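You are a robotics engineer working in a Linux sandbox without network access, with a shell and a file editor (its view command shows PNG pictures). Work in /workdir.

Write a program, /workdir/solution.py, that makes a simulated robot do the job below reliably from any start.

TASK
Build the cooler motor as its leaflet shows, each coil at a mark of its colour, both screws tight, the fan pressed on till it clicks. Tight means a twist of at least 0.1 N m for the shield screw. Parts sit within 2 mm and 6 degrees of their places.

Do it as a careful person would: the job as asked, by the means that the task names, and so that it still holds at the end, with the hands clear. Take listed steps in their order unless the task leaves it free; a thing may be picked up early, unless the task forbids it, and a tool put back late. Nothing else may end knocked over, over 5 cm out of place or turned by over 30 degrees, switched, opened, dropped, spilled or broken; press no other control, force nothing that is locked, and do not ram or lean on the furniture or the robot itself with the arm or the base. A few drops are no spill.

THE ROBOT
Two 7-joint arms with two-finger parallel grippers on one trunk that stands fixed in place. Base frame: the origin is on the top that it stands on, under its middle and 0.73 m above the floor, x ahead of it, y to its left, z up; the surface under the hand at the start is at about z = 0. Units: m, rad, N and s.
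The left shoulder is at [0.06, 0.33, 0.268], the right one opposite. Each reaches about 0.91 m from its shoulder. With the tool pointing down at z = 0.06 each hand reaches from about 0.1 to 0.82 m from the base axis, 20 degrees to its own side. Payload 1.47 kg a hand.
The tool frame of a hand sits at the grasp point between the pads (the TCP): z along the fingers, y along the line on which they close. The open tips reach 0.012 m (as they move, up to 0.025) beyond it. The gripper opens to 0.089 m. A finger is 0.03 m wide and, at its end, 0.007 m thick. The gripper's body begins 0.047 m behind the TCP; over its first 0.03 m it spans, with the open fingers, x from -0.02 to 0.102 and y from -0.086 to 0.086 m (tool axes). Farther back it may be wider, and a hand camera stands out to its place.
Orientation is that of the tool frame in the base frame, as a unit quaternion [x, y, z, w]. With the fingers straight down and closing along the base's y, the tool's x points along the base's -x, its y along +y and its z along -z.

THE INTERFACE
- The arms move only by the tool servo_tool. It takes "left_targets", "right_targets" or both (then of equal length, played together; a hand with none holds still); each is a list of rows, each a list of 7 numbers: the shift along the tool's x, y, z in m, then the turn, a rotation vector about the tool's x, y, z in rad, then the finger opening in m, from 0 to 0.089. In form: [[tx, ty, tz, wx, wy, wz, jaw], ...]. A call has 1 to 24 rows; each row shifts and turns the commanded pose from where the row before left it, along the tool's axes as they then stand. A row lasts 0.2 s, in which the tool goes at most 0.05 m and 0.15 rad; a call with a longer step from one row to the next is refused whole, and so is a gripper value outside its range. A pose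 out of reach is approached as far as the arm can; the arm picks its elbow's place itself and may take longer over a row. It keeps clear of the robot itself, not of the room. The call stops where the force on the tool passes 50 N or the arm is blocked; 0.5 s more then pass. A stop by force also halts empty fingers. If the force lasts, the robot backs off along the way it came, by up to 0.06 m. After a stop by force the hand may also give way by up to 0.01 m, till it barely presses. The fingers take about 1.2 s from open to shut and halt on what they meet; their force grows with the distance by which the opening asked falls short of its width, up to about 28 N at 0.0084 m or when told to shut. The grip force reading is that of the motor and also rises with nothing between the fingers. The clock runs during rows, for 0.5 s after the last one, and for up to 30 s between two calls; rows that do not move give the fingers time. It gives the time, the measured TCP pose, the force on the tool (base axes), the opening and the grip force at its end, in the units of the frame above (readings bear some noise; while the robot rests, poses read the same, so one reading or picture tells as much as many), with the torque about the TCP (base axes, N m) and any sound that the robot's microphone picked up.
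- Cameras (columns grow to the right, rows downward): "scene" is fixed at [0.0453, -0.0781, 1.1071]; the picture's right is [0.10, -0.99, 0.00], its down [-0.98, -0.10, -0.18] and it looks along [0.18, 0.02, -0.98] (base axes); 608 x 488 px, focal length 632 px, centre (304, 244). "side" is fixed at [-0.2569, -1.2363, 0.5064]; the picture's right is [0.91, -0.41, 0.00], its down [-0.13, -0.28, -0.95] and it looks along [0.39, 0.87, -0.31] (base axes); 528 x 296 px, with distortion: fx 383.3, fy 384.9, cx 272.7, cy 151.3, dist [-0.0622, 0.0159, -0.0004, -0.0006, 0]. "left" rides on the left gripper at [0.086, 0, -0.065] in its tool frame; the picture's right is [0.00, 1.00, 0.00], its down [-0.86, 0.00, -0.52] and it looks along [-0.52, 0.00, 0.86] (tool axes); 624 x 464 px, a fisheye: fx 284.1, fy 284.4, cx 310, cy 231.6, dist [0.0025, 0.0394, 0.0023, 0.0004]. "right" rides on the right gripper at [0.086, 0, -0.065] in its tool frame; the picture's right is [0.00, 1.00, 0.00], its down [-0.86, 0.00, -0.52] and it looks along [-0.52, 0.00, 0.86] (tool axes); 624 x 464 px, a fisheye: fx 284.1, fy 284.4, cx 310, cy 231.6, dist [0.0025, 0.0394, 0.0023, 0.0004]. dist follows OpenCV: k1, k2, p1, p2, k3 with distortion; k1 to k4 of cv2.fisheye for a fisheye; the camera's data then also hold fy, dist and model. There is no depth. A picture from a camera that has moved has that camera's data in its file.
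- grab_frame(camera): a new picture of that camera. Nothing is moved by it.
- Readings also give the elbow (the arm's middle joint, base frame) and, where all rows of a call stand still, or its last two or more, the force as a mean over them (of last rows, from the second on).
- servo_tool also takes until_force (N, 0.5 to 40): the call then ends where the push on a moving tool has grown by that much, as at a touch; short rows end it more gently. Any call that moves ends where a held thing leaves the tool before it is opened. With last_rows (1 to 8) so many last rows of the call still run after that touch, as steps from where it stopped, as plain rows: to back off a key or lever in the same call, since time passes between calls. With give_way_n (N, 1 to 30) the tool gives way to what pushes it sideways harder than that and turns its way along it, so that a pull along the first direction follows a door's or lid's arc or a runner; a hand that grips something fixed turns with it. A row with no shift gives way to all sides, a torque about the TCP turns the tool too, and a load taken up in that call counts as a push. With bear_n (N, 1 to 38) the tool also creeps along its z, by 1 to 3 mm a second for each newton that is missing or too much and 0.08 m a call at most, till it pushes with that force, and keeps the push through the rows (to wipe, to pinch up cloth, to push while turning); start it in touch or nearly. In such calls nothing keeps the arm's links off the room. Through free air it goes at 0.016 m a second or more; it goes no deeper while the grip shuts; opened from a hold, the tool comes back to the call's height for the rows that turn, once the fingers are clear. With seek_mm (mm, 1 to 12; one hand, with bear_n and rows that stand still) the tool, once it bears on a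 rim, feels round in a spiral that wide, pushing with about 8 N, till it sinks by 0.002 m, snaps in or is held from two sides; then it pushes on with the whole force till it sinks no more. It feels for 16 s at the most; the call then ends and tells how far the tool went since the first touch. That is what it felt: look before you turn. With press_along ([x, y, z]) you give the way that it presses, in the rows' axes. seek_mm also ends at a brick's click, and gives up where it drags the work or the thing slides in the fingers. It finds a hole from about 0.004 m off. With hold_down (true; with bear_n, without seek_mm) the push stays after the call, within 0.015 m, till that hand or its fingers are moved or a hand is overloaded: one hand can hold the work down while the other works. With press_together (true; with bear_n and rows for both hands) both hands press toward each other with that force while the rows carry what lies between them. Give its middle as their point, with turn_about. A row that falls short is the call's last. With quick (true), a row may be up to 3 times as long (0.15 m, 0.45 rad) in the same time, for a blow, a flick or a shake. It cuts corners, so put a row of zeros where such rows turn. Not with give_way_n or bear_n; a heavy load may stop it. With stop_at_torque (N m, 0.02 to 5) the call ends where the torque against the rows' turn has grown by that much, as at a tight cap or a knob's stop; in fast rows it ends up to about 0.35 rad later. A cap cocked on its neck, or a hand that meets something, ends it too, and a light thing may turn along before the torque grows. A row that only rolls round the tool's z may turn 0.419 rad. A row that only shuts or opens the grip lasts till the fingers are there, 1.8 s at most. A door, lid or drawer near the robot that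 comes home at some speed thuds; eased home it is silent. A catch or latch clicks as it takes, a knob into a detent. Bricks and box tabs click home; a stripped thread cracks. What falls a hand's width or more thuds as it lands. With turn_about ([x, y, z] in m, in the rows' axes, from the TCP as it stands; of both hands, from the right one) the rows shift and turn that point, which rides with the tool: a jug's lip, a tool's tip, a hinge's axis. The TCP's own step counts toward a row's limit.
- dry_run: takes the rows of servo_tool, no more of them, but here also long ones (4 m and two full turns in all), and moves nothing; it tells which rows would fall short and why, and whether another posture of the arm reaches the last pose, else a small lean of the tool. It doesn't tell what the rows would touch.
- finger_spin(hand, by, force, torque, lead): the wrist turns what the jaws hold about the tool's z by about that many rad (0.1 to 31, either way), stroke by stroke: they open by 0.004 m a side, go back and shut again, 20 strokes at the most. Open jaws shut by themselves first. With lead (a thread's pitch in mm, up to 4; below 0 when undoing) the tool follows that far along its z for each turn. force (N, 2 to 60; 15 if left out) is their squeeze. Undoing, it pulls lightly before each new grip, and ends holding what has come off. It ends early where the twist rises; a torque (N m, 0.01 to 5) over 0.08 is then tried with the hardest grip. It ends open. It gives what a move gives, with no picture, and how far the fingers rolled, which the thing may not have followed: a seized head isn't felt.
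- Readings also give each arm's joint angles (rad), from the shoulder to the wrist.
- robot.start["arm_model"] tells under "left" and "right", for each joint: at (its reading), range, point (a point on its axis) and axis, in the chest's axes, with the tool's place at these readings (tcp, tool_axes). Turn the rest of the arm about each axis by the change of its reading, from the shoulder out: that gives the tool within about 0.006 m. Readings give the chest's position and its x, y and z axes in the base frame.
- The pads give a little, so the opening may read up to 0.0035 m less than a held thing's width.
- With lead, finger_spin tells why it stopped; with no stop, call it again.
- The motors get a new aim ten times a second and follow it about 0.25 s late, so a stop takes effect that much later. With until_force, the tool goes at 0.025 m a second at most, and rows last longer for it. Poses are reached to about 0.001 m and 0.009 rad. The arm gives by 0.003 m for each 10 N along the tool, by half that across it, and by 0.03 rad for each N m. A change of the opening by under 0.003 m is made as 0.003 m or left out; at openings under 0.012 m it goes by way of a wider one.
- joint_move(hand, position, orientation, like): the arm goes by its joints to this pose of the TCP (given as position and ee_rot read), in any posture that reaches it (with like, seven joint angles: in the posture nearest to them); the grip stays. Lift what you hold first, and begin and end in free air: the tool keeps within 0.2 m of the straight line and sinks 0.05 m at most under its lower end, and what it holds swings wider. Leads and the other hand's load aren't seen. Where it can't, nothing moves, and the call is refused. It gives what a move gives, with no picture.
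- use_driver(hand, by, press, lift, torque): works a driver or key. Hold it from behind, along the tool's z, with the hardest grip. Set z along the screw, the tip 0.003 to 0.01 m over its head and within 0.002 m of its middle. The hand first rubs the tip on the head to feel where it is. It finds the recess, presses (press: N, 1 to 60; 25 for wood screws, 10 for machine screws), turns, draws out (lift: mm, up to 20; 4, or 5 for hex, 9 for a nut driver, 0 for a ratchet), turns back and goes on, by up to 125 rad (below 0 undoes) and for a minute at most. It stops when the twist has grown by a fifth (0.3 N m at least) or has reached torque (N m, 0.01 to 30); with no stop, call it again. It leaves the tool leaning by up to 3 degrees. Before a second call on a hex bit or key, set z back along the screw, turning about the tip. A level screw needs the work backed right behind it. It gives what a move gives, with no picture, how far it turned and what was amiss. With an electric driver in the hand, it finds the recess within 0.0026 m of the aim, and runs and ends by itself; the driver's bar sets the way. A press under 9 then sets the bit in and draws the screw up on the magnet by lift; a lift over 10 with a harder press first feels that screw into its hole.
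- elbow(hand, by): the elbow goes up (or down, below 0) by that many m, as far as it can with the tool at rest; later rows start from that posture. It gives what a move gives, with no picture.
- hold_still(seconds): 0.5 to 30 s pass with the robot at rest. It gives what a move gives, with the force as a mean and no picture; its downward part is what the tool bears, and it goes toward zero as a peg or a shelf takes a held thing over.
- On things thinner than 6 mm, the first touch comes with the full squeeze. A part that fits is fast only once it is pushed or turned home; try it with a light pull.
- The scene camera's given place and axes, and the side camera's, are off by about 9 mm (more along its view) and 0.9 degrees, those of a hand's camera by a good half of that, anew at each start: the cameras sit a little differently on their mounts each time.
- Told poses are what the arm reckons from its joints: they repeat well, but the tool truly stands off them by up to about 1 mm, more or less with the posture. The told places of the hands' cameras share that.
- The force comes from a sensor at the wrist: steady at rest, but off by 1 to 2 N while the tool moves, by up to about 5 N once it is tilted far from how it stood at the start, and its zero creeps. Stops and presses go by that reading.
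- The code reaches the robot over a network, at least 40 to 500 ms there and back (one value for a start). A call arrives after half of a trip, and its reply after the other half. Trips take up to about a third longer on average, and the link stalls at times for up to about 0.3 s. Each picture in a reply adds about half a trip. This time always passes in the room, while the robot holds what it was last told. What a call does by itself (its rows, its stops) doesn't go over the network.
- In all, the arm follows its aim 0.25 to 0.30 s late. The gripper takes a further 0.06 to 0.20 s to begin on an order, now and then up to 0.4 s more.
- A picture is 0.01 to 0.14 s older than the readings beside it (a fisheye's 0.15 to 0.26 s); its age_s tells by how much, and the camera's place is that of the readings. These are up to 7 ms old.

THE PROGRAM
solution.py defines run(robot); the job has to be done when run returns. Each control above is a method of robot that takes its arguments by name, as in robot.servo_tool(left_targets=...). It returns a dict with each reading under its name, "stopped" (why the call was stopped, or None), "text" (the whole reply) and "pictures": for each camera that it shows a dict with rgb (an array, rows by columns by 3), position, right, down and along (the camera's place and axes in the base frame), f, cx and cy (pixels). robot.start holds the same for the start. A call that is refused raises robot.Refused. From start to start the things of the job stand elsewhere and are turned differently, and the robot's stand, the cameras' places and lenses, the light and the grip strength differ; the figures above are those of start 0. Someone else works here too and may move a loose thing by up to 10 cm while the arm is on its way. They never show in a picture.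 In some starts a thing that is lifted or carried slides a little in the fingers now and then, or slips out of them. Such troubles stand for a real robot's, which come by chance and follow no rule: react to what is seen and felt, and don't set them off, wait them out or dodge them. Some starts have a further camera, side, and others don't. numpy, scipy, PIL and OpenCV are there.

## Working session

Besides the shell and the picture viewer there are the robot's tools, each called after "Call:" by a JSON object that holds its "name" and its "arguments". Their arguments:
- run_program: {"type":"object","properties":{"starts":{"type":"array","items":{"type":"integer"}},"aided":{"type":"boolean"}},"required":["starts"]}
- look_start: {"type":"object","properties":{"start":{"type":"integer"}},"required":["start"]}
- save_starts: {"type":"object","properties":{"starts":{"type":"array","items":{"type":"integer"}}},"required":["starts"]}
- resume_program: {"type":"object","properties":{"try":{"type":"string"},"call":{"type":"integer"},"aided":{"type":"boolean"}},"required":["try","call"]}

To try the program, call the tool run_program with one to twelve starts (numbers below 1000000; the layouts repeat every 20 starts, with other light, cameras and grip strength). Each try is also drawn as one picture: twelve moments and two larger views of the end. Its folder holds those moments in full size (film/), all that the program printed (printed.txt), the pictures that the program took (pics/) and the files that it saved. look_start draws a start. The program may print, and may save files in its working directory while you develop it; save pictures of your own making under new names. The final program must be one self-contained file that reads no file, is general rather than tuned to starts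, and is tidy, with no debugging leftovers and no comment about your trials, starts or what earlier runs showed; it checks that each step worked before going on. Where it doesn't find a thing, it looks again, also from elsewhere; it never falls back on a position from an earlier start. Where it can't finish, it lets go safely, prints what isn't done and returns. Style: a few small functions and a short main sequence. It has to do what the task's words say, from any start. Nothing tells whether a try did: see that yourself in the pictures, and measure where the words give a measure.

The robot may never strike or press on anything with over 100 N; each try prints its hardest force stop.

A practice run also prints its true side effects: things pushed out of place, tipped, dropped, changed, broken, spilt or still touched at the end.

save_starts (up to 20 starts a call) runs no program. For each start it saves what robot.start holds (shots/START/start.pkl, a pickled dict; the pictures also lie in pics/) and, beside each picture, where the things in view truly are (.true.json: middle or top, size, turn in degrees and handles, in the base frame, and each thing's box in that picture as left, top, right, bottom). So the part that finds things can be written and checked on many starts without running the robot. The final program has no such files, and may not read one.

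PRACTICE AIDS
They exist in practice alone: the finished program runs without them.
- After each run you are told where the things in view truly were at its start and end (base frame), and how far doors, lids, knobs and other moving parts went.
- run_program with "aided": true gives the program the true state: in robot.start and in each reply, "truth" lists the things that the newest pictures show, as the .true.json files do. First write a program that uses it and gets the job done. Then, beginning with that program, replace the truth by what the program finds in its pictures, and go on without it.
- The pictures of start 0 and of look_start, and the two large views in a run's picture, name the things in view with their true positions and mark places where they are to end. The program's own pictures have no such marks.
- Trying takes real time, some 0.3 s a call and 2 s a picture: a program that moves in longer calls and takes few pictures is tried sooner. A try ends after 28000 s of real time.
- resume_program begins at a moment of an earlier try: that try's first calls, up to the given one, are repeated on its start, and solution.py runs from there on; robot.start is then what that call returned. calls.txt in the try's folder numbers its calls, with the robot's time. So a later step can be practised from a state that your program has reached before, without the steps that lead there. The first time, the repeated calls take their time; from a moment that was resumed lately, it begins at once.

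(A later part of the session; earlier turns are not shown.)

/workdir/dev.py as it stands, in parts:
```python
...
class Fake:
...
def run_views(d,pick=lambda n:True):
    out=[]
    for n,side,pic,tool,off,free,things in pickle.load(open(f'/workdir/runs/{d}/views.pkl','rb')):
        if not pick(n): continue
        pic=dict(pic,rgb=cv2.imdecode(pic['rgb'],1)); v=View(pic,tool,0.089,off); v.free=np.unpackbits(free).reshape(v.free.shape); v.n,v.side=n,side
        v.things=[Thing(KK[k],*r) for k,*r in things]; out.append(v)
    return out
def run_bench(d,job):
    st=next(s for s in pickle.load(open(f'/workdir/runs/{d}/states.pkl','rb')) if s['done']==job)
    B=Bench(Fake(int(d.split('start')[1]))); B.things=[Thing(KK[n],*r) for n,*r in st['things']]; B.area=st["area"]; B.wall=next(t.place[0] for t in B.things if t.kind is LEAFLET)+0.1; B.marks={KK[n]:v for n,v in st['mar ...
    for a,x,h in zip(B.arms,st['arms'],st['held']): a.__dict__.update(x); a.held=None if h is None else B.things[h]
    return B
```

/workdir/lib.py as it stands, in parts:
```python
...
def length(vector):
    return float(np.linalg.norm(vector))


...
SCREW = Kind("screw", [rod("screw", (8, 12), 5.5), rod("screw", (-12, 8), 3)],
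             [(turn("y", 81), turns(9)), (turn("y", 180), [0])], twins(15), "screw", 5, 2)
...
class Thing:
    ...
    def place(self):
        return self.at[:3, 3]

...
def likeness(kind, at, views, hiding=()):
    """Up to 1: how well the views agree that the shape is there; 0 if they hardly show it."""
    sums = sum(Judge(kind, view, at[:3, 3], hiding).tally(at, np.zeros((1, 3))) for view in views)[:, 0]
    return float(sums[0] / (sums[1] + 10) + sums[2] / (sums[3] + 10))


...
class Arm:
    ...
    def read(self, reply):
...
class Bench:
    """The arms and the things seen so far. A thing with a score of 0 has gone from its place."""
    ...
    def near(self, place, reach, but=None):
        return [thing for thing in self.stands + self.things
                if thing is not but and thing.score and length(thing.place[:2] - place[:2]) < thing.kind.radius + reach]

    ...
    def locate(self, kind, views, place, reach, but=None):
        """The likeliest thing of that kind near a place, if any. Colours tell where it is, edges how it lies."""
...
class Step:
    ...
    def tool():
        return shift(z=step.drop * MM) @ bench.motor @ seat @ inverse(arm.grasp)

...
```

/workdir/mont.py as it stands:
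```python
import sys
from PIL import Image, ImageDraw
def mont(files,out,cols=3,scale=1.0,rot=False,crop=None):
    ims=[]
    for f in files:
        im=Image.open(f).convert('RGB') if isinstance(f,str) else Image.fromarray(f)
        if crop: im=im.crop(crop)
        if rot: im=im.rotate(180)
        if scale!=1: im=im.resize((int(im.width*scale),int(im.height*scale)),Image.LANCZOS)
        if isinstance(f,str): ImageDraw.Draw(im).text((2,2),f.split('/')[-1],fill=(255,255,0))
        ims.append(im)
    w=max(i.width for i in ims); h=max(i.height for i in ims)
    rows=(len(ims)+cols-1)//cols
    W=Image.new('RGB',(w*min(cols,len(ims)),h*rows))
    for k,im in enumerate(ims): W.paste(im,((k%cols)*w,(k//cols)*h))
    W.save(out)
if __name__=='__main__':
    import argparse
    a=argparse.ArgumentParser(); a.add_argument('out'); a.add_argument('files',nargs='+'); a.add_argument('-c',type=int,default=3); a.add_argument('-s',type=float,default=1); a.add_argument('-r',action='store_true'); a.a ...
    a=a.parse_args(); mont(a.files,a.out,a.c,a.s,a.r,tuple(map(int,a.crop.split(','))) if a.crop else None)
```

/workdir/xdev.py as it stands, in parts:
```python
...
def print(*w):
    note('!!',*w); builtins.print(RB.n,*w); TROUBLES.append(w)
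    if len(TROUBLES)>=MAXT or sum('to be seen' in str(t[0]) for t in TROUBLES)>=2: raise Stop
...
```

```bash
cd /workdir && cat > t91.py <<'EOF'
from dev import *
import lib
lib.note=lambda *a: None
d='039_start87'; B=run_bench(d,16)
for ns in ((613,616),(633,636),(661,664),(797,800)):
    V=run_views(d,lambda n:n in ns); B.things=V[-1].things; th=[t for t in B.things if t.kind is SCREW and not t.fitted][0]
    f=B.locate(SCREW,V,th.place,.012,th); hid=B.near(th.place,.08,th)
    print(ns,th.place,f.place,round(f.score,2),[round(likeness(SCREW,f.at,[v],hid),2) for v in V],[round(B.locate(SCREW,[v],th.place,.012,th).score,2) for v in V])
EOF
python t91.py; cat src/c_vision.py
```

```text
(613, 616) [ 0.597  -0.2264  0.0048] [ 0.597  -0.2264  0.0048] 0.46 [0.37, 0.04] [0.45, 0.43]
(633, 636) [ 0.6075 -0.2304  0.0048] [ 0.6075 -0.2299  0.0048] 0.45 [0.01, -0.24] [0.47, 0.41]
(661, 664) [ 0.607  -0.2304  0.0048] [ 0.608  -0.2299  0.0048] 0.42 [0.34, -0.3] [0.46, 0.38]
(797, 800) [ 0.6075 -0.2304  0.0048] [ 0.6075 -0.2299  0.0048] 0.48 [0.48, -0.03] [0.5, 0.44]


# ---------------------------------------------------------------- seeing

class View:
    """A picture of a hand's fisheye camera; `offset` is how the camera truly sits on its mount,
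    `links` are the solids of the arms that may be in the way."""

    def __init__(self, picture, tool, gap, offset, links=()):
        self.picture, self.tool, self.offset = picture, tool, offset
        self.told = told_pose(picture)
        self.rgb = picture["rgb"]
        self.focal, self.middle = np.array([picture["f"], picture["fy"]]), np.array([picture["cx"], picture["cy"]])
        rows, columns = self.rgb.shape[:2]
        rays = self.rays(np.dstack(np.meshgrid(np.arange(columns), np.arange(rows)))[::2, ::2]).reshape(-1, 3)
        free = cast(gripper(round(gap / MM))[:-1], tool, self.eye, rays)[1] < 0
        free &= cast(links, np.eye(4), self.eye, rays)[1] < 0
        free &= rays @ self.camera[:3, 2] > np.cos(LENS_ANGLE)
        small = self.rgb[::2, ::2]
        self.free = cv2.resize(cv2.erode(free.reshape(small.shape[:2]).astype(np.uint8), np.ones((5, 5))),
                               (columns, rows), interpolation=cv2.INTER_NEAREST)
        self.wood = wood_colour(small.reshape(-1, 3)[free & (rays[:, 2] < -0.4)])

    @lru_cache(maxsize=128)
    def _votes(self, colour):
        return np.int16(1000 * votes(tints(self.rgb, self.wood), colour) * self.free)

    def votes(self, colour, pixels):
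        return picked(self._votes(colour), pixels) / np.float32(1000)

    @property
    def camera(self):
        return self.told @ nudged(np.eye(4), self.offset)

    @property
    def eye(self):
        return self.camera[:3, 3]

    def _bent(self, angle):
        return angle * np.polyval([*self.picture["dist"][::-1], 1], angle ** 2)

    def project(self, points):
        local = carried(inverse(self.camera), points)
        side = np.hypot(local[..., 0], local[..., 1]) + 1e-12
        scale = self._bent(np.arctan2(side, local[..., 2])) / side
        return self.middle + self.focal * local[..., :2] * scale[..., None]

    def rays(self, pixels):
        flat = (pixels - self.middle) / self.focal
        side, angles = np.linalg.norm(flat, axis=-1, keepdims=True) + 1e-12, np.linspace(0, 1.6, 400)
        angle = np.interp(side, self._bent(angles), angles)
        return np.concatenate([flat / side * np.sin(angle), np.cos(angle)], -1) @ self.camera[:3, :3].T

    def pixels(self, points):
        """Where rows of points appear, in the form that `picked` takes."""
        return self.project(points).astype(np.float32)

    def unexplained(self, things):
        """The free part of the picture that none of these things covers."""
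        free = self.free.copy()
        for thing in things:
            if unit(thing.place - self.eye) @ self.camera[:3, 2] > 0.3 - 3 * thing.kind.radius:
                for points in thing.kind.skins:
                    hull = cv2.convexHull(self.project(carried(thing.at, points)).round().astype(np.int32))
                    cv2.polylines(cv2.fillConvexPoly(free, hull, 0), [hull], True, 0, 4)
        return free

    def shows(self, points):
        """Whether the gripper and the picture's rim leave these points visible."""
        return picked(self.free, self.pixels(np.atleast_2d(points)[None]))[0] > 0


def picked(image, pixels):
    return cv2.remap(image, pixels, None, cv2.INTER_LINEAR)


LENS_ANGLE = 1.08


def told_pose(picture):
    axes = np.array([picture["right"], picture["down"], picture["along"]]).T
    return pose(Rotation.from_matrix(axes).as_matrix(), picture["position"])


def tints(rgb, wood):
    """Colours as compared with the bench's wood: redness, blueness and brightness, all as logarithms."""
    red, green, blue = cv2.split(np.log(rgb / np.float32(wood) + 0.06))
    return np.array([red - green, blue - green, (red + green + blue) / 3])


TINTS = {  # the mean of the three, and their spread
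    "wood": (0.01, 0.0, -0.15, 0.035, 0.035, 0.45), "red": (1.0, 0.08, -0.65, 0.3, 0.13, 0.5),
    "yellow": (0.02, -0.85, 0.0, 0.12, 0.25, 0.4), "copper": (0.42, -0.28, -0.8, 0.25, 0.3, 0.55),
    "white": (-0.07, 0.15, 0.25, 0.08, 0.09, 0.35), "iron": (-0.07, 0.18, -0.65, 0.07, 0.09, 0.4),
    "black": (-0.08, 0.18, -1.0, 0.06, 0.08, 0.3), "card": (-0.14, 0.21, 0.5, 0.05, 0.06, 0.22),
    "blue": (-0.1, 0.45, -1.0, 0.12, 0.09, 0.6), "seal": (0.45, 0.21, -0.3, 0.25, 0.07, 0.4),
    "steel": (-0.06, 0.23, 0.2, 0.1, 0.07, 0.45), "grey": (-0.14, 0.23, 0.15, 0.04, 0.06, 0.35),
    "brass": (0.06, -0.2, -0.3, 0.09, 0.18, 0.6), "teal": (-0.54, 0.15, -0.4, 0.13, 0.06, 0.45),
    "screw": (-0.06, 0.14, -0.6, 0.06, 0.08, 0.5), "cream": (-0.12, 0.17, 0.45, 0.04, 0.05, 0.22),
    "brown": (0.3, -0.16, -0.55, 0.06, 0.07, 0.3), "stator": (-0.14, 0.24, -0.3, 0.06, 0.05, 0.35),
    "core": (-0.07, 0.15, -0.85, 0.06, 0.07, 0.35), "tab": (-0.03, 0.14, -0.7, 0.08, 0.08, 0.6)}
STRONG = ("red", "yellow", "teal", "brown", "laden", "brass", "core", "other")  # on upright faces the others mirror the bench


def votes(tint, colour):
    """From -1 to 1: how much more these tints look like that colour than like the bench or anything else."""
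    def likelihood(name):
        mean, spread = np.float32(TINTS[name]).reshape(2, 3, 1, 1)
        return -0.5 * (((tint - mean) / spread) ** 2).sum(0) - np.log(spread).sum()
    if colour == "other":
        return -votes(tint, "wood")
    if colour == "hole":  # darker than all round it
        return np.tanh(4 * (cv2.morphologyEx(tint[2], cv2.MORPH_BLACKHAT, np.ones((31, 31))) - 0.3))
    if colour == "laden":  # the rail, with or without its rings
        return np.max([votes(tint, name) for name in ("brown", "seal", "blue", "steel")], axis=0)
    rival = np.maximum(likelihood("wood"), likelihood("brown") if colour == "brass" else -np.inf)
    vote = np.tanh((likelihood(colour) - np.logaddexp(rival, 0.0)) / 3)
    return cv2.morphologyEx(vote, cv2.MORPH_CLOSE, np.ones((21, 21))) if colour == "card" else vote  # over its drawings


def wood_colour(colours):
    """The bench's colour, from pixels of which many show it."""
    red, green, blue = colours.T
    wood = (red > 0.95 * green) & (red < 1.7 * green) & (blue < 0.9 * red) & (blue > 0.45 * green) & (green > 45)
    return np.median(colours[wood] if wood.sum() > 200 else colours, axis=0) + 1e-3


class Patch:
    """A square part of a view, as a pinhole camera would see it that looks straight at a point."""

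    def __init__(self, view, centre, radius, size):
        self.eye, self.size = view.eye, size
        along = unit(centre - self.eye)
        right = unit(np.cross(along, view.camera[:3, :3] @ (0.4, 0.9, 0)))
        self.axes = np.array([right, np.cross(along, right), along])
        self.focal = size / 2 * length(centre - self.eye) / radius
        self.rays = self.ray(np.dstack(np.meshgrid(np.arange(size), np.arange(size))))
        pixels = view.pixels(self.eye + self.rays)
        self.rgb, self.free = picked(np.float32(view.rgb), pixels), picked(view.free, pixels) > 0
        self.wood = view.wood
        self.blur = max(0.6, 0.9 * self.focal / view.focal[0])

    def ray(self, pixels):
        flat = (np.asarray(pixels) - (self.size - 1) / 2) / self.focal
        return unit(flat @ self.axes[:2] + self.axes[2])

    def draw(self, solids, at):
        depth, face = cast(solids, at, self.eye, self.rays.reshape(-1, 3))
        return depth.reshape(self.free.shape), face.reshape(self.free.shape)

    def nearest(self, things):
        """The distance, pixel by pixel, to the nearest of these things."""
        depths = [self.draw(thing.kind.solids, thing.at)[0] for thing in things]
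        return np.min([np.full(self.free.shape, np.inf)] + depths, axis=0)


def blurred(image, sigma):
    return cv2.GaussianBlur(image.astype(np.float32), (0, 0), sigma)


def outline_terms(patch, kind, at, hidden, softness):
    """Least-squares terms that pull the borders of the drawn faces onto those of the picture, and how much
    of the picture's detail these borders explain."""
    depth, face = patch.draw(kind.solids, at)
    face, depth = kind.regions[face], np.minimum(depth, 9)
    free = patch.free & ~(hidden < np.where(face < 0, length(at[:3, 3] - patch.eye), depth))
    image = np.sqrt(np.maximum(patch.rgb, 0) / patch.wood)
    sigma = np.hypot(patch.blur, softness)
    drawn, slopes = np.zeros_like(image), np.zeros((2, *image.shape), np.float32)
    for number in np.unique(face):
        soft = blurred(face == number, sigma)
        weight = ((face == number) * free * blurred(face == number, patch.blur) ** 6)[..., None]
        local = blurred(np.dstack([image * weight, weight]), 3 * patch.blur + softness)
        mean = (image * weight).sum((0, 1)) / (weight.sum() + 1e-9)
        colour = (local[..., :3] + 1e-4 * mean) / (local[..., 3:] + 1e-4)
        drawn += soft[..., None] * colour
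        slopes += np.array(np.gradient(soft))[::-1, ..., None] * colour
    error = (blurred(image, softness) if softness else image) - drawn
    width = np.ones((2 * int(2 * sigma) + 1,) * 2, np.uint8)
    depth = cv2.erode(depth, width)
    used = (depth < 9) & (cv2.erode(free.astype(np.uint8), width) > 0) & (np.abs(slopes).sum((0, 3)) > 0.005)
    seen = patch.rays[used] * depth[used, None]
    local = seen @ patch.axes.T
    flow = patch.focal / local[:, 2, None, None] * (patch.axes[:2] - (local[:, :2] / local[:, 2:])[..., None] * patch.axes[2])
    flow = np.concatenate([flow, np.cross((seen + patch.eye - at[:3, 3])[:, None], flow)], -1)
    jacobian = -np.einsum("dnc,ndk->nck", slopes[:, used], flow)
    left, whole = (0.003 + (rest[used] ** 2).sum(1) for rest in (error, image - blurred(image, 3 * sigma)))
    weight = 1 / left / (4 * sigma ** 2)
    return (np.einsum("n,nck,ncl->kl", weight, jacobian, jacobian),
            np.einsum("n,nck,nc->k", weight, jacobian, error[used]), np.log(whole / left).sum() / sigma ** 2)


def refine(kind, at, views, freedom, hiding=(), axes=np.eye(3)):
    """The pose at which the shape best fits the views, and how much of their detail it explains. `freedom` is the
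    expected error along and about `axes` (mm, degrees); `hiding` are things that may stand in the way."""
    spread = np.kron(np.eye(2), axes) * np.r_[np.array(freedom[:3]) * MM, np.radians(freedom[3:])]
    size = int(np.clip(2 * kind.radius / 0.0005, 80, 220))
    patches = [Patch(view, at[:3, 3], 1.1 * kind.radius + 0.005, size) for view in views]
    hidden, total = [patch.nearest(hiding) for patch in patches], np.zeros(6)
    for softness in (2.5, 2.5, 1.5, 1.5, 0.7, 0, 0, 0):
        terms = [outline_terms(patch, kind, nudged(at, spread @ total), depth, softness)
                 for patch, depth in zip(patches, hidden)]
        normal, pull, explained = (sum(column) for column in zip(*terms))
        total += 1.3 * np.linalg.solve(spread.T @ normal @ spread + np.eye(6), spread.T @ pull - total)
    return nudged(at, spread @ total), explained


def best_fit(kind, starts, views, freedom, hiding=()):
    """The best of the poses to which these starts lead."""
    return max((refine(kind, at, views, freedom, hiding) for at in starts), key=lambda fit: fit[1])[0]


class Judge:
    """Scores poses of a shape near one place by the colours that a view has there: the shape's own colours on
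    it, and round it the bare bench, or at least not more of the shape's colour."""

    def __init__(self, kind, view, place, hiding):
        self.kind, self.view = kind, view
        self.patch = Patch(view, place, 1.25 * kind.radius + 0.005, 80 if kind in (RAIL, DRIVER, ROTOR) else 44)
        self.hidden = self.patch.nearest(hiding)

    def tally(self, at, shifts):
        """For each shift of the pose: the votes on the shape, their number, those round it, and their number."""
        kind, view, patch = self.kind, self.view, self.patch
        depth, face = patch.draw(kind.solids, at)
        upward = np.r_[kind.normals @ at[2, :3], 0]
        colours = np.where((upward > 0.7) & (kind.colours == "core"), "grey", kind.colours)  # there it mirrors the light
        colours = np.where((upward > 0.35) | np.isin(colours, STRONG), colours, "any")[face]
        depth = np.minimum(depth, 9)
        blur = 2 * int(min(1.5 * patch.blur, 3)) + 1
        rim = cv2.erode(depth, np.ones((blur, blur))) == 9
        depth = np.where(face < 0, cv2.erode(depth, np.ones((blur + 4, blur + 4))), depth)
        colours[face < 0] = "any"
        colours[rim] = np.where(np.isinf(self.hidden) & (kind is not LEAFLET), "wood", "rim")[rim]
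        asked = (depth < 9) & (depth < self.hidden + 0.001) & (colours != "any")
        sums = np.zeros((4, len(shifts)))
        if asked.any():
            points = patch.eye + patch.rays[asked] * depth[asked, None]
            still, along_x, along_y = view.pixels(points + np.array([[[0, 0, 0]], [[MM, 0, 0]], [[0, MM, 0]]]))
            pixels = still + np.tensordot(np.float32(shifts[:, :2] / MM), [along_x - still, along_y - still], 1)
            for colour in set(colours[asked]):
                these, row = np.ascontiguousarray(pixels[:, colours[asked] == colour]), 2 * (colour in ("wood", "rim"))
                sums[row + 1] += picked(view.free, these).sum(1)
                if colour != "rim":
                    sums[row] += view.votes(colour, these).sum(1) * (0.4 if row else 1)
                if row:
                    sums[row] -= 0.6 * np.maximum(view.votes(kind.key, these), 0).sum(1)
        return sums


def level_shifts(reach, count):
    return np.array([(x, y, 0) for x in np.linspace(-reach, reach, count) for y in np.linspace(-reach, reach, count)])


def likeness(kind, at, views, hiding=()):
    """Up to 1: how well the views agree that the shape is there; 0 if they hardly show it."""
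    sums = sum(Judge(kind, view, at[:3, 3], hiding).tally(at, np.zeros((1, 3))) for view in views)[:, 0]
    return float(sums[0] / (sums[1] + 10) + sums[2] / (sums[3] + 10))


def best_poses(kind, poses, views, reach, hiding=()):
    """These poses, each moved level by up to `reach` to where the views vote most for it: the best few."""
    def ranked(candidates, shifts):
        judges = [Judge(kind, view, candidates[0][:3, 3], hiding) for view in views]
        totals = [sum(judge.tally(at, shifts) for judge in judges)[::2].sum(0) for at in candidates]
        return [(total.max(), shift(*shifts[total.argmax()]) @ at) for total, at in zip(totals, candidates)]

    step = min(0.2 * kind.radius, 0.8 * kind.spot * MM)
    rough = sorted(ranked(poses, level_shifts(reach, 2 * int(reach / step) + 3)), key=lambda pair: -pair[0])
    fine = [ranked([at], level_shifts(step, 7))[0] for _, at in rough[:6]]
    return [at for _, at in sorted(fine, key=lambda pair: -pair[0])]


def greyness(view, points, hiding):
    """Where the view shows a level grid of points, and how much greyer it is there than the ground (0 to 1)."""
    pixels = view.pixels(points)
    free = picked(view.unexplained(hiding), pixels) > 0
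    tint = np.dstack(tints(picked(np.float32(view.rgb), pixels), view.wood)[:2])
    ground = np.median(tint[free], axis=0) if free.any() else 0
    way = np.array([-0.1, 0.22]) - ground
    return free, np.clip((tint - ground) @ way / (way @ way + 0.002), -0.2, 1.2)


def screw_near(views, place, floor, reach, hiding):
    """The screw whose outline best matches what is grey near a place; shadows and grain leave no trace in that."""
    step, rim, count = 0.5 * MM, 42, int(reach / (0.5 * MM))
    side = np.arange(-count - rim, count + rim + 1) * step
    plane = np.dstack([*np.meshgrid(place[0] + side, place[1] + side), np.full((len(side),) * 2, floor + 0.005)])
    maps = [[np.float32(free * grey ** power) for power in range(3)] for view in views
            for free, grey in [greyness(view, plane, hiding)]]
    best = -np.inf, None
    for at, odds in [(at, 1 - 0.1 * stance) for stance in (0, 1) for at in SCREW.poses(place, floor, stance)]:
        sums = 0
        for view, (free, grey, squared) in zip(views, maps):
            rays, distance = unit(plane[count:-count, count:-count] - view.eye).reshape(-1, 3), length(view.eye - place)
            shape = np.float32(cast(SCREW.solids, at, view.eye, rays)[1] >= 0).reshape(2 * rim + 1, -1)
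            window = cv2.dilate(shape, cv2.getStructuringElement(cv2.MORPH_ELLIPSE, (27, 27)))
            shape = blurred(shape, 1.2 * distance / view.focal[0] / step)
            n, g, gg, s, ss, gs = (cv2.matchTemplate(*pair, cv2.TM_CCORR) for pair in (
                (free, window), (grey, window), (squared, window), (free, shape), (free, shape ** 2), (grey, shape)))
            sums += (np.array([gs, ss, gg]) - np.array([g * s, s * s, g * g]) / (n + 1)) * (0.2 / distance) ** 2
        gain = sums[0] / np.sqrt(sums[1] + 30)
        row, column = np.unravel_index(gain.argmax(), gain.shape)
        if odds * gain.max() > best[0]:
            score = float(gain.max() / np.sqrt(sums[2, row, column] + 10) - 0.3)
            best = odds * gain.max(), Thing(SCREW, shift(side[rim + column], side[rim + row]) @ at, score)
    return best[1]


def hints(kind, colour, views, area, hiding):
    """Places within the area (x from, to; y from, to) that have a spot of that colour and bare bench nearby,
    best first."""
    spacing = max(0.002, kind.spot * MM / 5)
    height = 0.5 * kind.poses((0, 0, 0))[0][2, 3] + 0.006
    x, y = np.meshgrid(np.arange(*area[0], spacing), np.arange(*area[1], spacing))
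    grid, sums = np.dstack([x, y, np.full(x.shape, height)]), np.zeros((3, *x.shape))
    for view in views:
        rows = np.abs(y[:, 0] - view.eye[1]) < 0.25 + view.eye[2] / 2
        if not rows.any():
            continue
        pixels = view.pixels(grid[rows])
        weight = picked(view.unexplained(hiding), pixels) * (0.09 / ((grid[rows] - view.eye) ** 2).sum(2)) ** 3
        sums[:, rows] += weight * np.array([np.maximum(view.votes(colour, pixels), 0), view.votes("wood", pixels) > -0.2,
                                            np.ones(weight.shape)])
    share, wood = sums[:2] / (sums[2] + 0.02)
    sigma = kind.spot * MM / spacing
    spots = blurred(share, sigma) - 0.7 * blurred(share, 2.5 * sigma)
    peaks = (spots == cv2.dilate(spots, np.ones((5, 5)))) & (spots > 0.04)
    peaks &= blurred(wood, (0.02 + kind.radius / 2) / spacing) > 0.1
    return grid[peaks][np.argsort(-spots[peaks])]


def leaflet_pose(at, views):
    """The leaflet is too large for one picture. This is the pose near `at` at which, in all views together,
    its foot and its sides part the white of the card from the rest."""
    foot = shift(-0.097, 0, -0.132)
    for reach in (0.03, 0.03, 0.012, 0.012, 0.005, 0.0025):
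        rims = [[(-out, y, 0) for y in np.linspace(-0.18, 0.18, 13)]
                + [(up, side * (0.21 + out), 0) for up in np.linspace(0.04, 0.2, 6) for side in (1, -1)] for out in both(reach)]
        poses = [at @ foot @ shift(*step) @ turn("z", angle) for step in level_shifts(reach, 5)
                 for angle in np.linspace(-250, 250, 5) * reach]
        inner, outer = np.stack([carried(guess @ turn("y", -59.7), rims) for guess in poses], 1)
        scores = sum(view.votes("card", view.pixels(inner)) - 1.5 * np.maximum(view.votes("card", view.pixels(outer)), 0)
                     for view in views)
        at = poses[scores.sum(1).argmax()] @ inverse(foot)
    return at
```

```bash
cd /workdir && cat src/a_geometry.py; cat lint.py
```

```text
"""Builds the cooler motor of the leaflet with two arms and their hand cameras."""
import re
from contextlib import suppress
from dataclasses import dataclass
from functools import lru_cache
from itertools import islice, product

import cv2
import numpy as np
from numpy.linalg import inv as inverse
from scipy.optimize import least_squares
from scipy.spatial import ConvexHull
from scipy.spatial.transform import Rotation

MM, DOWN = 0.001, np.array([0, 0, -1.0])


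# ---------------------------------------------------------------- poses (4 x 4) and solids

def pose(axes=np.eye(3), place=(0, 0, 0)):
    matrix = np.eye(4)
    matrix[:3, :3], matrix[:3, 3] = axes, place
    return matrix


def shift(x=0.0, y=0.0, z=0.0):
    return pose(place=(x, y, z))


def turn(axis, degrees):
    return pose(Rotation.from_euler(axis, degrees, degrees=True).as_matrix())


def carried(at, points):
    return np.asarray(points) @ at[:3, :3].T + at[:3, 3]


def nudged(at, step):
    """The pose moved by step[:3] and turned about its own origin by step[3:], in base axes."""
    return pose(Rotation.from_rotvec(step[3:]).as_matrix() @ at[:3, :3], at[:3, 3] + step[:3])


def step_between(start, end):
    return np.r_[end[:3, 3] - start[:3, 3], Rotation.from_matrix(end[:3, :3] @ start[:3, :3].T).as_rotvec()]


def length(vector):
    return float(np.linalg.norm(vector))


def unit(vector):
    return vector / np.linalg.norm(vector, axis=-1, keepdims=True)


def heading(vector):
    return float(np.degrees(np.arctan2(vector[1], vector[0])))


def apart(first, second):
    """The level distance between two poses."""
    return length(first[:2, 3] - second[:2, 3])


def level_distance(poses, points, place):
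    """For each pose: how near these points of it come to the plumb line through a place."""
    return np.linalg.norm(poses[:, :2, :3] @ np.transpose(points) + poses[:, :2, 3:] - place[:2, None], axis=1).min(1)


class Solid:
    """A convex body of one colour, from its corners in mm."""

    def __init__(self, corners, colour, smooth=False):
        self.corners, self.colour, self.smooth = np.array(corners, float) * MM, colour, smooth
        planes = np.unique(ConvexHull(self.corners).equations.round(6), axis=0).astype(np.float32)
        self.normals, self.offsets = planes[:, :3], planes[:, 3]
        self.centre = self.corners.mean(0)
        self.radius = np.linalg.norm(self.corners - self.centre, axis=1).max()
        axis = np.abs(self.normals).argmax(1)
        self.sides = 2 * axis + (self.normals[np.arange(len(axis)), axis] > 0)
        if smooth:
            self.sides[axis < 2] = 0

    def placed(self, at):
        return Solid(carried(at, self.corners) / MM, self.colour, self.smooth)


def rod(colour, z, radius, top_radius=None, x=0.0, y=0.0):
    """An upright cylinder or cone."""
    count = 16 if radius < 10 else 24 if radius < 30 else 48
    angles = np.arange(count) * 2 * np.pi / count
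    return Solid([(x + r * np.cos(a), y + r * np.sin(a), height) for a in angles
                  for r, height in zip((radius, top_radius or radius), z)], colour, smooth=True)


def slab(colour, x, y, z, far_y=None):
    """A box, whose width may change along x."""
    return Solid([(a, b, c) for a, ys in zip(x, (y, far_y or y)) for b in ys for c in z], colour)


def prism(colour, outline, z):
    return Solid([(x, y, height) for x, y in outline for height in z], colour)


def tube(start, end, radius):
    """A cylinder round the line between two points in m, reaching a little past both."""
    axes = Rotation.align_vectors([end - start], [(0, 0, 1)])[0].as_matrix()
    return rod("any", (-0.6 * radius, length(end - start) / MM + 0.6 * radius), radius).placed(pose(axes, start))


def both(half):
    return -half, half


def cast(solids, at, eye, rays):
    """For each unit ray: the distance to the first face met, and that face's number (-1 for none)."""
    eye, rays = carried(inverse(at), eye), (rays @ at[:3, :3]).astype(np.float32)
    depth, face = np.full(len(rays), np.inf, np.float32), np.full(len(rays), -1)
    for solid, number in zip(solids, np.cumsum([0] + [len(solid.sides) for solid in solids])):
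        towards = (solid.centre - eye).astype(np.float32)
        near = np.flatnonzero(towards @ towards - (rays @ towards) ** 2 < solid.radius ** 2)
        slope = solid.normals @ rays[near].T
        reach = -(solid.offsets + solid.normals @ eye.astype(np.float32))[:, None] / (slope + 1e-12)
        entering = np.where(slope < 0, reach, -np.inf)
        first = entering.max(0)
        hit = (first > 0) & (first < np.where(slope > 0, reach, np.inf).min(0)) & (first < depth[near])
        depth[near[hit]] = first[hit]
        face[near[hit]] = number + entering[:, hit].argmax(0)
    return depth, face


def clearance(solids, at, points, enough=0.03):
    """How far the points keep off the solids, up to `enough`; below 0 where one is inside."""
    points, least = carried(inverse(at), points), enough
    for solid in solids:
        near = points[np.linalg.norm(points - solid.centre, axis=1) < solid.radius + least]
        if len(near):
            least = min(least, float((near @ solid.normals.T + solid.offsets).max(1).min()))
    return least


def skin(solids, spacing):
    """Points all over the solids' surfaces."""
    points = []
    for solid in solids:
        for a, b, c in solid.corners[ConvexHull(solid.corners).simplices]:
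            count = int(max(length(b - a), length(c - a), length(c - b)) / spacing) + 2
            u, v = np.mgrid[:count, :count].reshape(2, -1, 1) / (count - 1)
            points.append((a + u * (b - a) + v * (c - a))[(u + v)[:, 0] < 1.001])
    points = np.concatenate(points)
    return points[np.unique((points / spacing * 1.5).round(), axis=0, return_index=True)[1]]


def finger_reach(gap):
    """How far the fingertips stand beyond the TCP at this opening."""
    return float(np.interp(gap, [0.026, 0.036, 0.05, 0.07, 0.089], [0.025, 0.0244, 0.0226, 0.0186, 0.0124]))


@lru_cache(maxsize=None)
def gripper(gap_mm):
    """The gripper in its tool frame: two tips, two fingers, two links, body, box, wrist, camera."""
    half, tip = gap_mm / 2, finger_reach(gap_mm * MM) / MM
    sides = (1, -1)
    return ([slab("tool", both(15), (s * half, s * (half + 7)), (tip - 11, tip)) for s in sides]
            + [slab("tool", both(15), (s * half, s * (half + 12.5)), (tip - 47, tip - 11)) for s in sides]
            + [Solid([(x, s * y, z) for x in both(13) for y, z in (
                (half + 2, tip - 40), (half + 22, tip - 33), (50 + 0.38 * gap_mm, -42),
                (50 + 0.38 * gap_mm, -68), (8, -68))], "tool") for s in sides]
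            + [Solid([(s * x, y, z) for s in sides for y in both(52)
                      for x, z in ((22, -47), (35, -62), (35, -155))], "tool"),
               slab("tool", (-52, -30), both(18), (-112, -75)),
               rod("tool", (-250, -155), 46),
               slab("tool", (30, 108), both(18), (-110, -47))])


@lru_cache(maxsize=None)
def gripper_skin(gap_mm):
    solids = gripper(gap_mm)
    return np.concatenate([skin(solids[:4], 0.004), skin(solids[4:], 0.012)])
import ast,sys,builtins,symtable
src=open(sys.argv[1]).read(); top=symtable.symtable(src,'x','exec')
defined={s.get_name() for s in top.get_symbols() if s.is_assigned() or s.is_imported() or s.is_namespace()}|set(dir(builtins)); used=set()
def walk(t):
    for s in t.get_symbols():
        if s.is_referenced() and (s.is_global() or t is top):
            used.add(s.get_name())
            if s.get_name() not in defined|{'self'}: print('undefined',s.get_name(),'in',t.get_name())
    for c in t.get_children(): walk(c)
walk(top)
print('unused:',sorted(defined-used-set(dir(builtins))-{'run','_'}))
attrs={n.attr for n in ast.walk(ast.parse(src)) if isinstance(n,ast.Attribute)}
print('unused methods:',[f.name for c in ast.parse(src).body if isinstance(c,ast.ClassDef) for f in c.body if isinstance(f,ast.FunctionDef) and f.name not in attrs and not f.name.startswith('__')])
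```

```bash
cd /workdir && cat > t92.py <<'EOF'
from dev import *
import lib,re,glob
lib.note=lambda *a: None
good=[]
for d in sorted(glob.glob('runs/03[479]_start*')):
    d=d[5:]; L=open(f'runs/{d}/log.txt').read().split('\n')
    ok={int(l[:4]) for l in L if 'confirm screw' in l}; bad={int(l[:4]) for l in L if '!! the screw is not where' in l}
    if not ok|bad: continue
    B=Bench(Fake(int(d.split('start')[1])))
    for v in run_views(d,lambda n:n in ok|bad):
        B.things=v.things; c=[t for t in B.things if t.kind is SCREW and not t.fitted and t.score]
        th=min(c,key=lambda t:length(t.place[:2]-v.tool[:2,3])); f=B.locate(SCREW,[v],th.place,.012,th); hid=B.near(th.place,.08,th)
        r=(round(f.score,2),round(likeness(SCREW,f.at,[v],hid),2)) if f else None
        if v.n in bad: print('BAD',d,v.n,th.place.round(3),r,round(v.tool[2,3],2))
        else: good.append(r)
g=np.array([x for x in good if x]); print(len(good),len(g),np.percentile(g,[0,2,5,10,50],axis=0).T)
EOF
python t92.py 2>&1 | tail -20
```

```text
BAD 034_start45 580 [ 0.336 -0.03   0.061] (-0.06, -0.26) 0.17
BAD 034_start45 593 [ 0.336 -0.03   0.061] (0.21, -0.43) 0.15
BAD 034_start45 626 [ 0.354 -0.148  0.06 ] (0.36, -0.91) 0.15
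BAD 034_start45 775 [ 0.358 -0.016  0.055] (0.25, -0.39) 0.15
BAD 037_start63 604 [0.339 0.005 0.005] (-0.05, -0.62) 0.06
BAD 037_start63 622 [0.339 0.005 0.005] (0.01, -0.58) 0.06
BAD 037_start63 654 [0.311 0.113 0.06 ] (0.55, -0.84) 0.15
BAD 037_start63 666 [0.298 0.125 0.055] (0.43, -0.77) 0.15
BAD 037_start63 678 [0.302 0.125 0.055] (0.51, -0.85) 0.14
BAD 037_start63 709 [0.338 0.005 0.005] (-0.06, -0.58) 0.06
BAD 037_start63 829 [0.246 0.06  0.062] (0.32, -0.67) 0.15
BAD 037_start63 866 [0.25 0.08 0.06] (0.33, -0.72) 0.15
BAD 039_start87 636 [ 0.607 -0.23   0.005] (0.41, -0.24) 0.06
BAD 039_start87 648 [ 0.476 -0.406  0.005] (-0.16, -0.84) 0.15
BAD 039_start87 664 [ 0.607 -0.23   0.005] (0.38, -0.3) 0.06
BAD 039_start87 676 [ 0.476 -0.407  0.005] (-0.17, -0.84) 0.15
195 195 [[ 0.32    0.41    0.43    0.45    0.52  ]
 [-0.04    0.1468  0.338   0.4     0.59  ]]
```

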